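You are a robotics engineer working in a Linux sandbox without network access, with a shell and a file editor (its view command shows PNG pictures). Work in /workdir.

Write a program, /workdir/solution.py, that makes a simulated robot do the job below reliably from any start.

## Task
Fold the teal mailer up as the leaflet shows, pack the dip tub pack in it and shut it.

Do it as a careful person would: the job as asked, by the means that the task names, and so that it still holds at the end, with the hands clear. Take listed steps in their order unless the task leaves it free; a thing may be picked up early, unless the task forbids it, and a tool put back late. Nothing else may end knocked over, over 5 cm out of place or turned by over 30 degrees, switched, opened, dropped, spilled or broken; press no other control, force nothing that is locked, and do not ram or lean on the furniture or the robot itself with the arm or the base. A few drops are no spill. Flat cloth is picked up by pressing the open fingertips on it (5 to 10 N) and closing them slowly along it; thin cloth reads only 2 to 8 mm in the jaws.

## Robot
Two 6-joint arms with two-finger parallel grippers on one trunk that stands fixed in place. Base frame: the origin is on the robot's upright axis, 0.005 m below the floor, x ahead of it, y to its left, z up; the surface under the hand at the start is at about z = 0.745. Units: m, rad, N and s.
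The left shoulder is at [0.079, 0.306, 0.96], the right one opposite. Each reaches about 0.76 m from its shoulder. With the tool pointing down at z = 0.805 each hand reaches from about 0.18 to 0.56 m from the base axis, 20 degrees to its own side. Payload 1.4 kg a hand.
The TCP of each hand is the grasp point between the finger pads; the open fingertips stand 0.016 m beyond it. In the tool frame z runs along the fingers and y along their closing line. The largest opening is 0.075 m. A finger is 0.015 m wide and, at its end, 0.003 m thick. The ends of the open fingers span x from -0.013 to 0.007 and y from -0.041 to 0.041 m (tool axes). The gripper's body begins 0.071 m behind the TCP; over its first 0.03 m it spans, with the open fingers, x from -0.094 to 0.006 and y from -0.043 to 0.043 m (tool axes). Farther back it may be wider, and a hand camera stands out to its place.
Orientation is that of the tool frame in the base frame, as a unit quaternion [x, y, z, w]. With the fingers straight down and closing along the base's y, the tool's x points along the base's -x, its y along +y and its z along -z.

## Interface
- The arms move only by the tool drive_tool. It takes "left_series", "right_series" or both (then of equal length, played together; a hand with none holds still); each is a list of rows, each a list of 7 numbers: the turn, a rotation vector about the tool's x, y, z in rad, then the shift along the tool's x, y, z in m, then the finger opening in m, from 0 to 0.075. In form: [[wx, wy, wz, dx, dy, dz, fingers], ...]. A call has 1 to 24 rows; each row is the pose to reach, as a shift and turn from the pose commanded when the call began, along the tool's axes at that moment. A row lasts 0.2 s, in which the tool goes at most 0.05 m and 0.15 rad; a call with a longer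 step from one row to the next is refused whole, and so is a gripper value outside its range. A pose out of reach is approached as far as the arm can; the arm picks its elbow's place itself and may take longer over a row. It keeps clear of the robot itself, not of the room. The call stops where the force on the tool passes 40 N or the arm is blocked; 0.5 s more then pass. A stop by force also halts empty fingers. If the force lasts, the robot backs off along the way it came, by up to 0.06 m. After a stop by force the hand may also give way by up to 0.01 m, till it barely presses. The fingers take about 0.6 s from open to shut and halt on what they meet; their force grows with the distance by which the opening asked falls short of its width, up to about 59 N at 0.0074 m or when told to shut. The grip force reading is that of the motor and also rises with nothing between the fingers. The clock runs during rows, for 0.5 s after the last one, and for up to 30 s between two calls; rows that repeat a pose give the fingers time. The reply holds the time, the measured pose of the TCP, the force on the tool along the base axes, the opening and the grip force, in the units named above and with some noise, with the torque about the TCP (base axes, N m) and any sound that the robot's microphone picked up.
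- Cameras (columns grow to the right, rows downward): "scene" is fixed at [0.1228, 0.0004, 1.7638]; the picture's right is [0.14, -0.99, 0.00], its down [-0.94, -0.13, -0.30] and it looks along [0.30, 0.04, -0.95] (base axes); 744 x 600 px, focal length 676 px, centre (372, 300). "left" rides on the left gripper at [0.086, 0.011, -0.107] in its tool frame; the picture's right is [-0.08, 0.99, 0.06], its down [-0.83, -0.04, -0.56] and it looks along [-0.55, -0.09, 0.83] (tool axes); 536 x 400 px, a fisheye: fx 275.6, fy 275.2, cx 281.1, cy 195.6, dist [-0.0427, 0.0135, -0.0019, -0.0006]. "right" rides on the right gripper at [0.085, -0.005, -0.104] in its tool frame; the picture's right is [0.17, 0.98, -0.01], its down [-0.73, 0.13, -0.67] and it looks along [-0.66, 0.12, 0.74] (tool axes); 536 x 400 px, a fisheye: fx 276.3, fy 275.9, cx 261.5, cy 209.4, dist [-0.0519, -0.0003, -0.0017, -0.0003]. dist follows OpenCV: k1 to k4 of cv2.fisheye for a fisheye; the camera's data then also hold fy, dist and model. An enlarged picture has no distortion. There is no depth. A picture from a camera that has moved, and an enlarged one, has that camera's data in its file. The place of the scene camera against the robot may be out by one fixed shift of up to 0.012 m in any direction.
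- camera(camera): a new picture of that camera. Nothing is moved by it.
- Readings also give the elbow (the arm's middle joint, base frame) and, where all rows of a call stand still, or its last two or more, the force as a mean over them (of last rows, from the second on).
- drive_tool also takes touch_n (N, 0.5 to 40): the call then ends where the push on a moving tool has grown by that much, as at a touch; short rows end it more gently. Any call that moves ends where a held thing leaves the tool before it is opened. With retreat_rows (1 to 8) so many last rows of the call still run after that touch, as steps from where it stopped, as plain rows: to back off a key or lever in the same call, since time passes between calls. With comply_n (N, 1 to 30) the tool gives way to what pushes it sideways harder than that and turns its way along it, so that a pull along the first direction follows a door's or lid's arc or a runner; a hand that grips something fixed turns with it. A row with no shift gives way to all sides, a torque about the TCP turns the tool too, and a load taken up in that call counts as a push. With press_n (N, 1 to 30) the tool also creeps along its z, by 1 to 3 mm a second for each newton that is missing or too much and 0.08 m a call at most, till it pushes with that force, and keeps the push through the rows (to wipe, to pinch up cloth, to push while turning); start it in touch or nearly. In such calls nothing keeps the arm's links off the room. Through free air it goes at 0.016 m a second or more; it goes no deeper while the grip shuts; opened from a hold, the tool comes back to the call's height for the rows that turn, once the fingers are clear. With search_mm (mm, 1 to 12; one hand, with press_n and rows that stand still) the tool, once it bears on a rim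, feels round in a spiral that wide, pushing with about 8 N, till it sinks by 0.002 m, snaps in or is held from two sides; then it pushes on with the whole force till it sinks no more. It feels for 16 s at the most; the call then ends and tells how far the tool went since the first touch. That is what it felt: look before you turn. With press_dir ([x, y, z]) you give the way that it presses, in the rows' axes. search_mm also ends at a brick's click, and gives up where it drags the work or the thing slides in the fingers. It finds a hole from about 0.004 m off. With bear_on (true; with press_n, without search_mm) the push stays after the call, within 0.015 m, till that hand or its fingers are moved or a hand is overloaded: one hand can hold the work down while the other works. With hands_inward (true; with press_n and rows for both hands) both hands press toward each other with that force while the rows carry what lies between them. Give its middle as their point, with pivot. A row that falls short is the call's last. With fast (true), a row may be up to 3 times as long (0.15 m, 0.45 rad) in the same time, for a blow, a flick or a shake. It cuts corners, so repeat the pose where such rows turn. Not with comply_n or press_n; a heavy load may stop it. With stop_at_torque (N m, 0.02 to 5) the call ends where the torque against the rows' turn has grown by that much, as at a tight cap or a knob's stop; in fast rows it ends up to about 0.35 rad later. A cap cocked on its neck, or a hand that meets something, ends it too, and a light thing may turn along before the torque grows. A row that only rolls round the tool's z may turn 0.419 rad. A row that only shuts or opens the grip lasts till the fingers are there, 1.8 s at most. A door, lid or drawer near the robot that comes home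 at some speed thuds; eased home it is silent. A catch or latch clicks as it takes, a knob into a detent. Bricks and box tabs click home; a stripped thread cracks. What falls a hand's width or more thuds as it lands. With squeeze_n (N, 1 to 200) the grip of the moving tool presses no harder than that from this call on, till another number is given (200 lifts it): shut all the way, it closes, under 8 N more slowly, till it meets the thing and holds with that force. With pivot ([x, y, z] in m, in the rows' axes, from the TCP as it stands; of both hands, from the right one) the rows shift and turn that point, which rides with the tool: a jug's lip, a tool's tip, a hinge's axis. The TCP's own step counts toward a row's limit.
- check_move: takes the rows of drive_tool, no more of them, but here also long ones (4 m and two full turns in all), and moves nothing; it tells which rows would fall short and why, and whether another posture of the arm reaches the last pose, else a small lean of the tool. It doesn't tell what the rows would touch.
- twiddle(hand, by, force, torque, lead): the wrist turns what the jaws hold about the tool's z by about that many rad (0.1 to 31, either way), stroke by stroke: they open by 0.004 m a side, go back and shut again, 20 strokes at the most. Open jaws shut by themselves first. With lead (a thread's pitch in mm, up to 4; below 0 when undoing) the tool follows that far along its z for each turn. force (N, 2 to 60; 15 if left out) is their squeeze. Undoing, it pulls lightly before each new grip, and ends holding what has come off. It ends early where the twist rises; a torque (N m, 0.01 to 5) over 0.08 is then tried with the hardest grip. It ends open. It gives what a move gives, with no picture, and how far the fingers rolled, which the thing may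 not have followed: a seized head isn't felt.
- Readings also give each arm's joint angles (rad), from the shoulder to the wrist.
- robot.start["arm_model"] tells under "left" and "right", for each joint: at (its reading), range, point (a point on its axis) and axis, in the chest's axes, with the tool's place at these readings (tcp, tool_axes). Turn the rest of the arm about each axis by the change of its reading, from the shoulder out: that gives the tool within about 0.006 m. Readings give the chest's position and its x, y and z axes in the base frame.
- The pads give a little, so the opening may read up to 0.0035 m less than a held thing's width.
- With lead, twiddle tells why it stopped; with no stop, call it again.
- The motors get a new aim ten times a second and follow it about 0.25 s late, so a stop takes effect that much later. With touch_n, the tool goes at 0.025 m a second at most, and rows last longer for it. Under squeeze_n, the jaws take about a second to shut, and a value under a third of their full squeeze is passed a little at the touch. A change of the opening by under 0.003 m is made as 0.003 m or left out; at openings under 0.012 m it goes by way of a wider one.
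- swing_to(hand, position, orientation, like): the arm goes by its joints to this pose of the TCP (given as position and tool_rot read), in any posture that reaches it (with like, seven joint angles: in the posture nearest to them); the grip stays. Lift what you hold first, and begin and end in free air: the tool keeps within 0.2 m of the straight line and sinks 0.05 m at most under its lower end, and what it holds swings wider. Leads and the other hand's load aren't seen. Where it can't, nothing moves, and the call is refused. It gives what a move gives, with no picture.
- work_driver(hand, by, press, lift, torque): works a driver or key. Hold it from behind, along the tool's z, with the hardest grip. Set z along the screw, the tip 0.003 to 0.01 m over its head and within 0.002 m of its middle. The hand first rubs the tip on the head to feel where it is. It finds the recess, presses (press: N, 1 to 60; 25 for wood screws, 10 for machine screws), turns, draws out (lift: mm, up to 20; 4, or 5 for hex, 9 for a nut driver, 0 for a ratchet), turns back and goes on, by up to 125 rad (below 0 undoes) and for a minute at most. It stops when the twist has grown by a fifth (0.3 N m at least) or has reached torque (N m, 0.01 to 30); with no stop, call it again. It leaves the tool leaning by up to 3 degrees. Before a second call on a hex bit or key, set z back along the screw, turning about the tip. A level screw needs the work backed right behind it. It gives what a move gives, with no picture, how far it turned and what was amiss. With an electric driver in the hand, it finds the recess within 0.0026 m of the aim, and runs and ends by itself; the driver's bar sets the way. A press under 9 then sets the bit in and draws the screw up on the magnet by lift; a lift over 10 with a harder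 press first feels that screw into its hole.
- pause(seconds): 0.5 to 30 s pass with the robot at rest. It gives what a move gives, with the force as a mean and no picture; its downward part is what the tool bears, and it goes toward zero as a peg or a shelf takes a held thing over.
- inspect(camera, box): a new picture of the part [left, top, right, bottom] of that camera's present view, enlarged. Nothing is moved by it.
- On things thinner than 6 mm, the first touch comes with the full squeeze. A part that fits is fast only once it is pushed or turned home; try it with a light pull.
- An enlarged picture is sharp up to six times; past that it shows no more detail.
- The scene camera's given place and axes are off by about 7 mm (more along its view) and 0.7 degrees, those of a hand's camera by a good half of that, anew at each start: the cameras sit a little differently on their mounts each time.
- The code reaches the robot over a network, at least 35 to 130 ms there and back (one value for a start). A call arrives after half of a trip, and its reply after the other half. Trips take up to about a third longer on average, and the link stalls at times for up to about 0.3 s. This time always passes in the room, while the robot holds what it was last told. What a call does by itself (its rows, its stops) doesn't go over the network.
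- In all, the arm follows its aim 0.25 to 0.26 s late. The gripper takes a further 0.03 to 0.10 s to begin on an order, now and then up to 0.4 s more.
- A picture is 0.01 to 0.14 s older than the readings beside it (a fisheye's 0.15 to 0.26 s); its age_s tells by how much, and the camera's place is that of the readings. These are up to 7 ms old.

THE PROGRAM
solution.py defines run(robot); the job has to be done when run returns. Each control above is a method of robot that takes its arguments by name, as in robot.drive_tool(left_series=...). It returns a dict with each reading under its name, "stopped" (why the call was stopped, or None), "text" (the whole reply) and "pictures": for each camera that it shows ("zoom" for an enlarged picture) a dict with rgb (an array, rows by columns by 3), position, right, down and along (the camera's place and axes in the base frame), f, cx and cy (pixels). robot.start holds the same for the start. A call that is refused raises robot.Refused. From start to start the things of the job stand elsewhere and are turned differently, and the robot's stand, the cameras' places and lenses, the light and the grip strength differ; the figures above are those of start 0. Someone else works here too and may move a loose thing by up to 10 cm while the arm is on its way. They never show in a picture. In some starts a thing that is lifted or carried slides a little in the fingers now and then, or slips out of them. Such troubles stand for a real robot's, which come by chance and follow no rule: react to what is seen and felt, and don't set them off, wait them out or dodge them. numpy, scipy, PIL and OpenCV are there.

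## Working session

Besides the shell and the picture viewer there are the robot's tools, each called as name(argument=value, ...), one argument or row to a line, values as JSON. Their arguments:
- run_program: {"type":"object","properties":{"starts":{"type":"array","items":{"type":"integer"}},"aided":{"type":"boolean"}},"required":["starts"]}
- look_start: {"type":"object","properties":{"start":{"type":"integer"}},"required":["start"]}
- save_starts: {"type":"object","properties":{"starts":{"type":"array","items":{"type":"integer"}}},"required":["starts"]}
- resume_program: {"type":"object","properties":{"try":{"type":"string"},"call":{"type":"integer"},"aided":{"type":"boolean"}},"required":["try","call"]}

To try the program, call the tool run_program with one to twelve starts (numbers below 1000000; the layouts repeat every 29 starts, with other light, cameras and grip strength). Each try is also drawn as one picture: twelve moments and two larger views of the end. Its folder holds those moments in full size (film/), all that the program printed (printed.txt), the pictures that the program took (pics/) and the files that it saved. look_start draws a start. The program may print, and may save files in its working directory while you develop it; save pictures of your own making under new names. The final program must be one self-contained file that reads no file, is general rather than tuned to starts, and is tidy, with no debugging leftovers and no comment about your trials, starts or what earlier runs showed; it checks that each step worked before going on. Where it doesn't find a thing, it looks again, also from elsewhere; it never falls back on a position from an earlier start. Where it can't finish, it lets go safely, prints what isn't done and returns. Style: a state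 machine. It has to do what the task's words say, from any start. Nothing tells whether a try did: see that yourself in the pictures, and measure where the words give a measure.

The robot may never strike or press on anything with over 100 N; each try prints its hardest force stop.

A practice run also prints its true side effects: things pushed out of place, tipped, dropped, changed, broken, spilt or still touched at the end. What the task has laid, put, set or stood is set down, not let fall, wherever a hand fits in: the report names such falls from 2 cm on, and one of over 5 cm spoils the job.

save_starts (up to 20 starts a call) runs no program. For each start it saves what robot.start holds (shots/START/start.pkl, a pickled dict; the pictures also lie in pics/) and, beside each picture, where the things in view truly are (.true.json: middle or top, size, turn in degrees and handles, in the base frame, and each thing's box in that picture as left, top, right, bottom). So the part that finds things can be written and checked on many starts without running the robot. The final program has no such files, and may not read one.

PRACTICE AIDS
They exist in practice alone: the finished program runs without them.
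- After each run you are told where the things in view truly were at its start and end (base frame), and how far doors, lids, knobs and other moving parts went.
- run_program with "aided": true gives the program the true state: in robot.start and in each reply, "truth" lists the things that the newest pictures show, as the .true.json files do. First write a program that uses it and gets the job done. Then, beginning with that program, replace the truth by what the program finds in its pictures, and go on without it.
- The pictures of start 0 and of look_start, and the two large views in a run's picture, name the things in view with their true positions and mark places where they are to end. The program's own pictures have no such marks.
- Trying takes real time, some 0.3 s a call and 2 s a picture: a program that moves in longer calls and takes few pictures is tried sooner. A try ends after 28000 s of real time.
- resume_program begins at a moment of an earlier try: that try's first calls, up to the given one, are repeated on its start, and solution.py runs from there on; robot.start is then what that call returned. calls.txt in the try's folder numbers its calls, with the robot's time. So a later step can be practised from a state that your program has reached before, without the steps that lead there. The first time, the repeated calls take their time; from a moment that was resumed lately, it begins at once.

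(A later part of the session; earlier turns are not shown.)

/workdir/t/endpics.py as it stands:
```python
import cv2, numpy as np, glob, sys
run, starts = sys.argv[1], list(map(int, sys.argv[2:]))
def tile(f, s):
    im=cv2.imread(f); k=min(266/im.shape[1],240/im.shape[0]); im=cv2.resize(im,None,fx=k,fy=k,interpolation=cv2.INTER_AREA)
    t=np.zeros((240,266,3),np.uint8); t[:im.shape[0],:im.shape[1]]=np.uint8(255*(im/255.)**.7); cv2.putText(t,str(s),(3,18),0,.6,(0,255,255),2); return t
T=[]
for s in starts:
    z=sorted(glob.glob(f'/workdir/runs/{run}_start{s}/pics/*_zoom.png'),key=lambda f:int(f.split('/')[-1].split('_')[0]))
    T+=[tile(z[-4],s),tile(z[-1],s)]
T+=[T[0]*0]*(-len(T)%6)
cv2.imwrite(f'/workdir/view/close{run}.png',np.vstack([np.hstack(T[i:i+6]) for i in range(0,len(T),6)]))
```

View /workdir/view/last107.jpg

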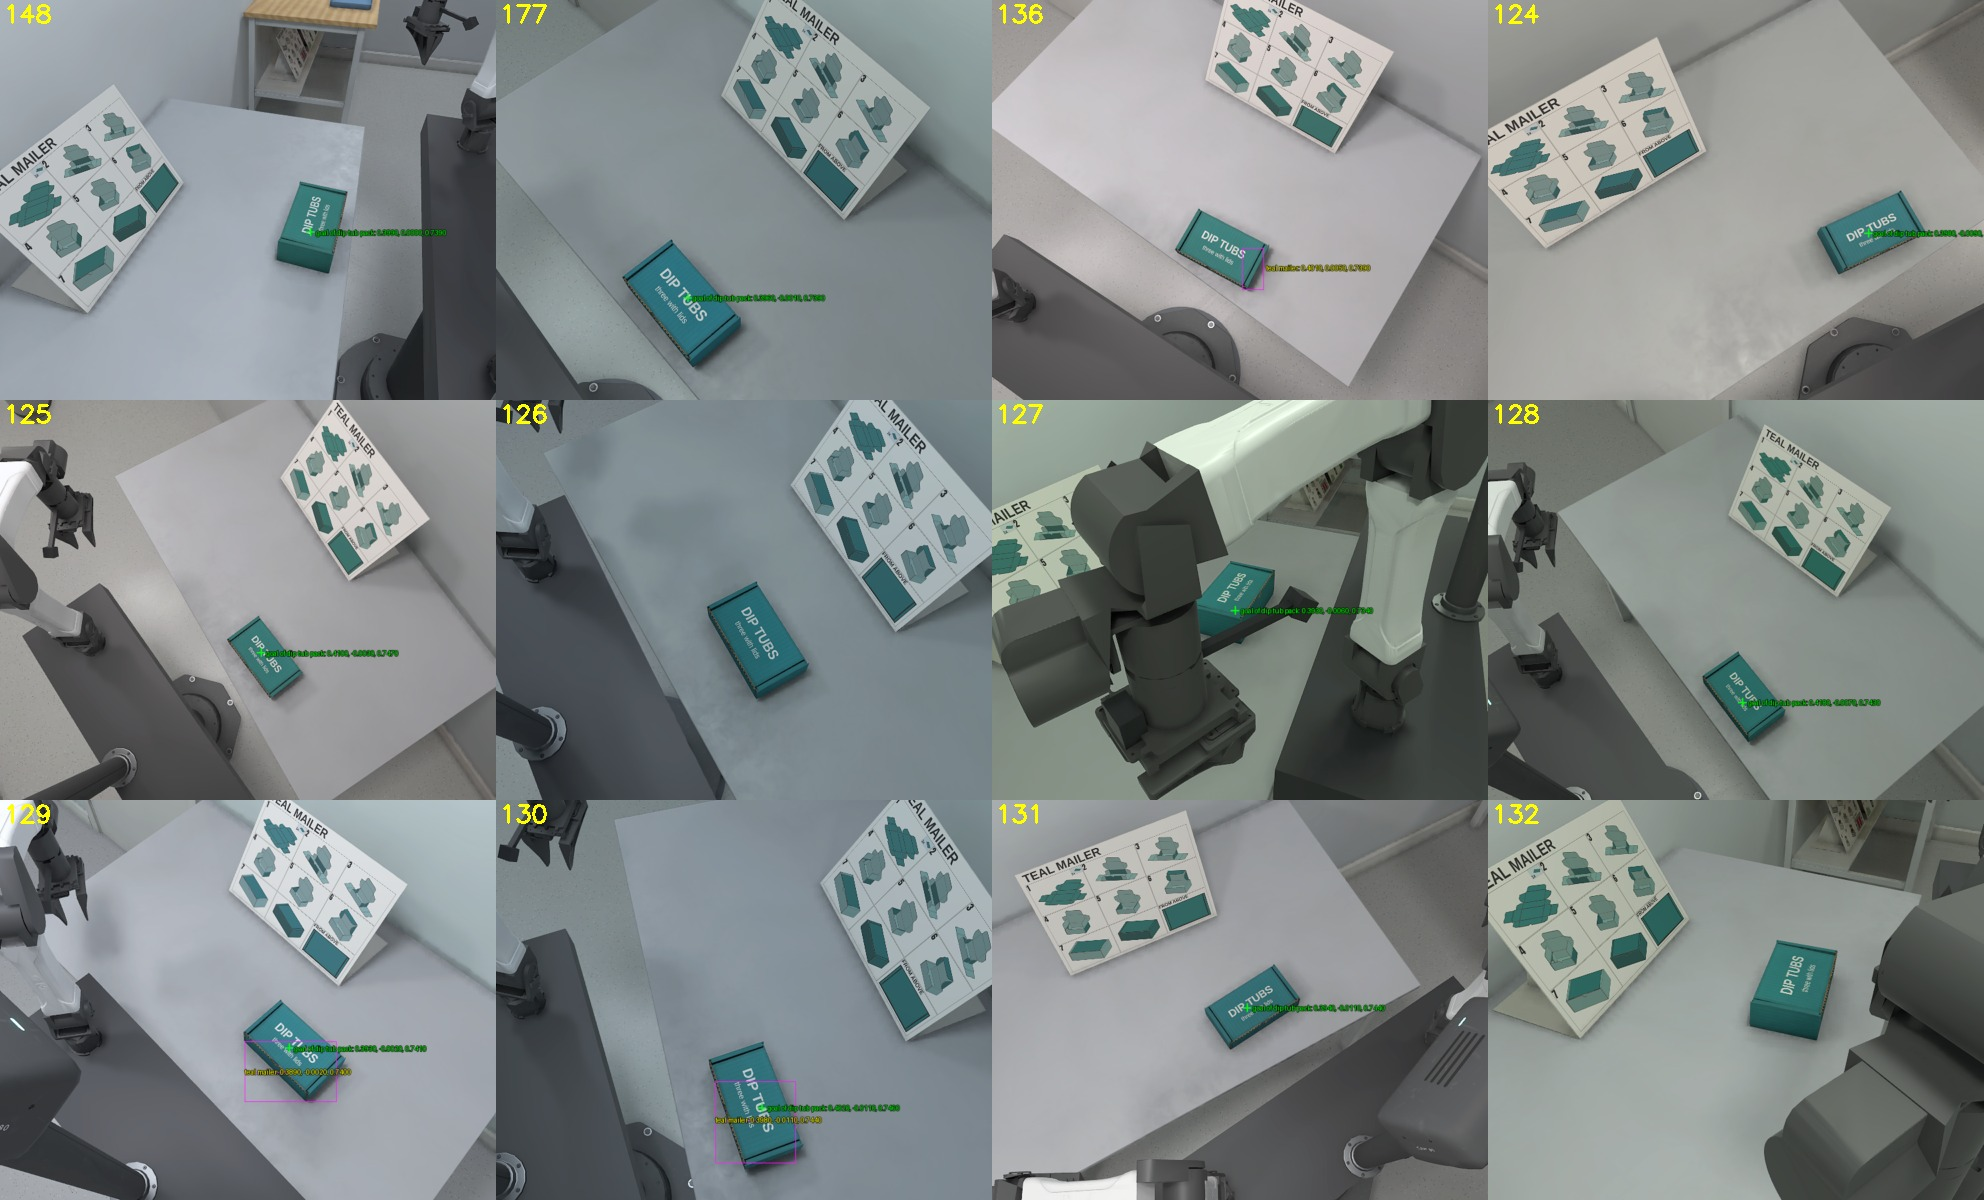

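View /workdir/view/last104.jpg

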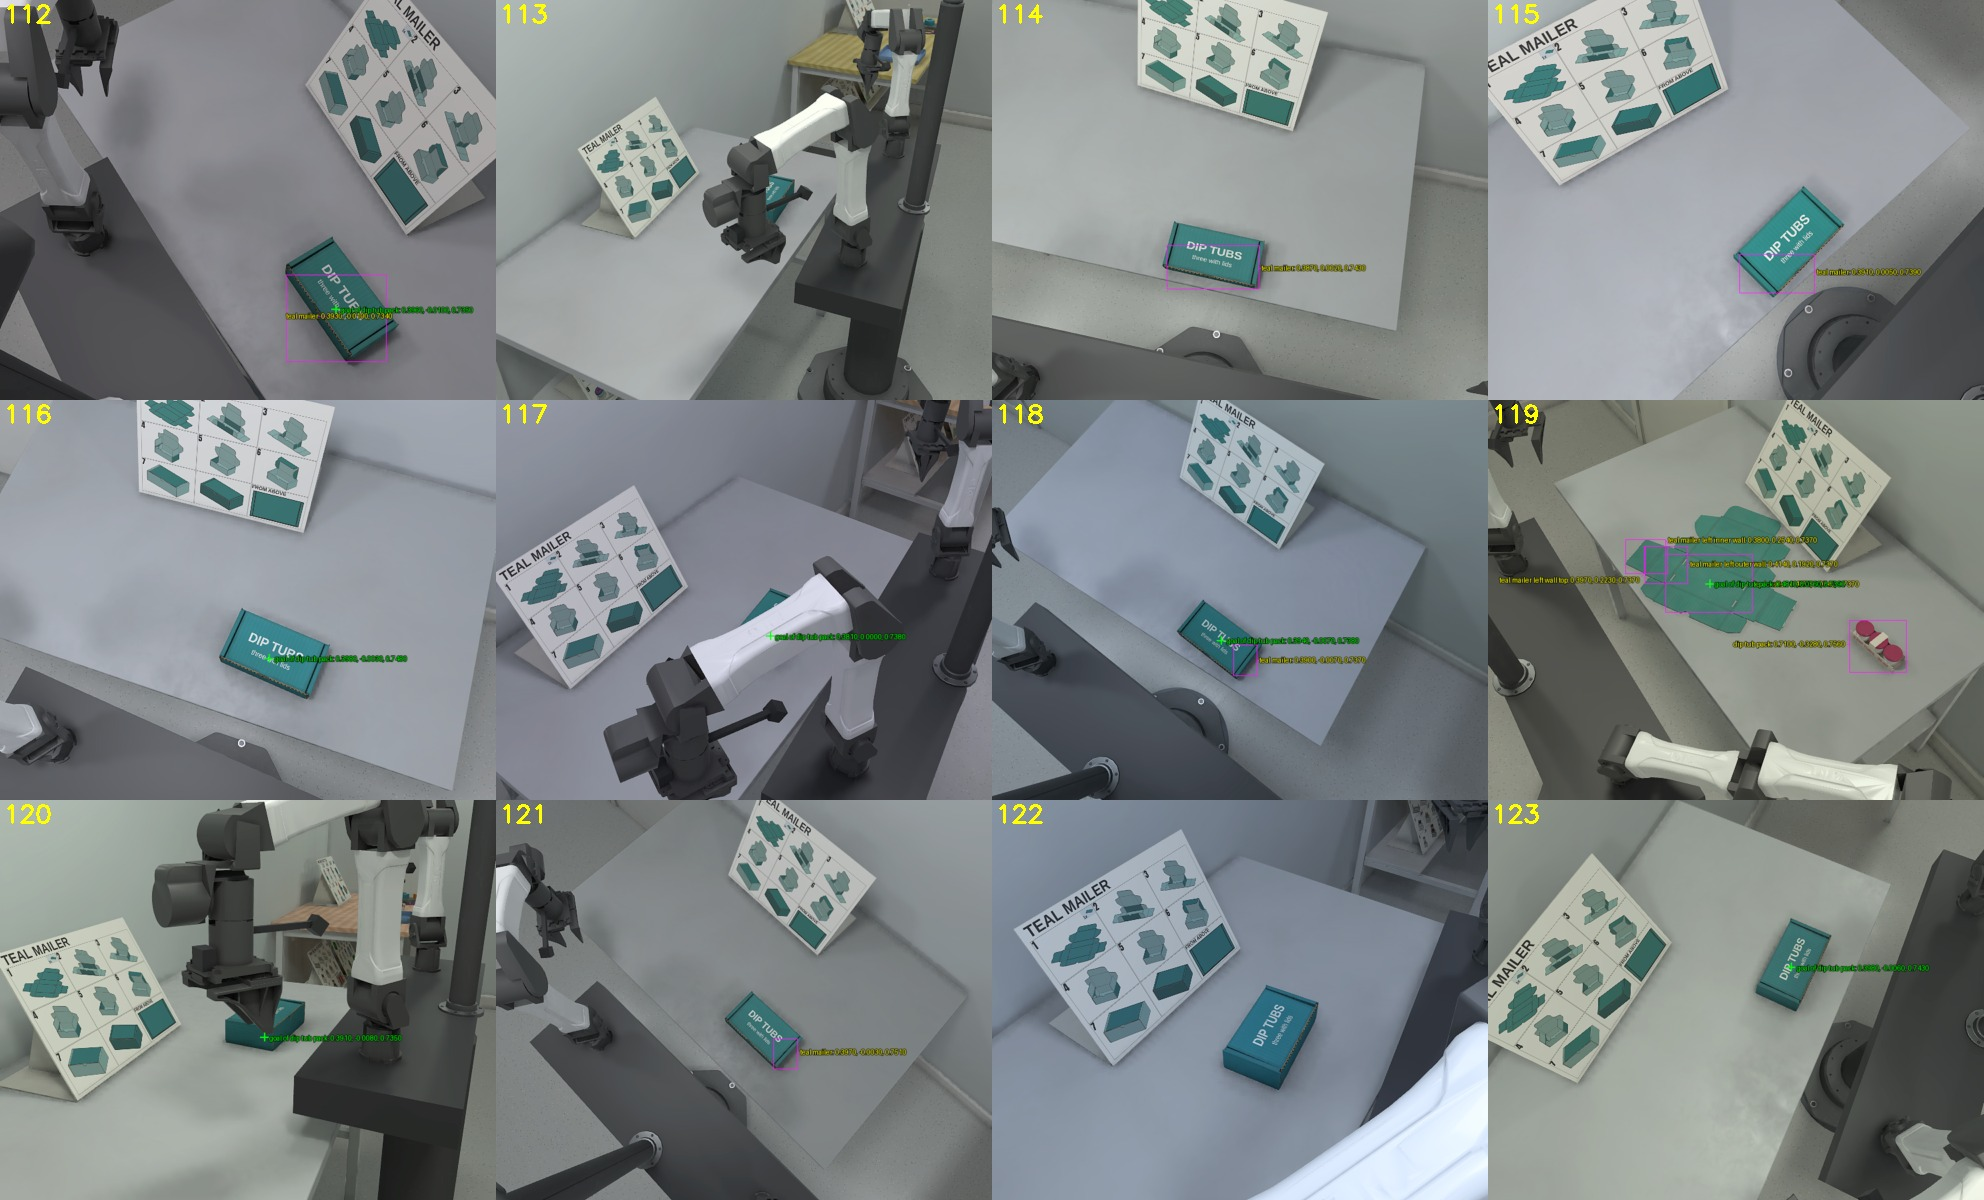

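```bash
cd /workdir && python3 t/endpics.py 104 113 117 120; cmp solution.py final_c.py && cmp solution.py runs/107_start132/solution.py && echo "solution.py = tested version"; python3 -m py_compile solution.py && echo compiles
```

```text
solution.py = tested version
compiles
```

View /workdir/view/close104.png

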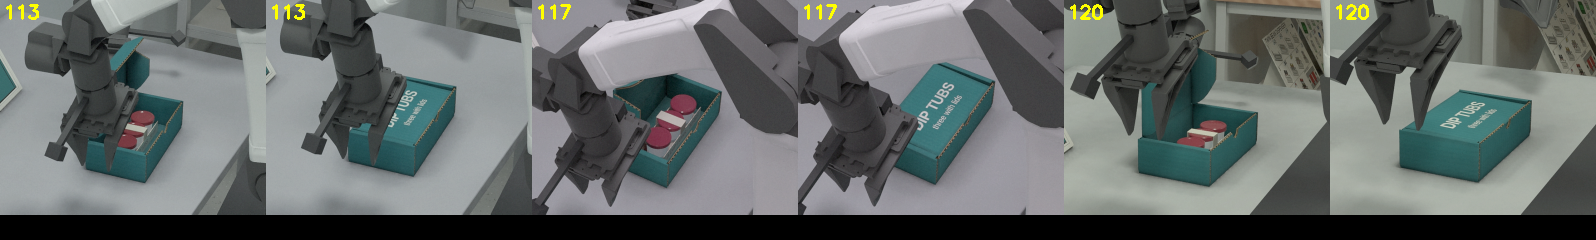

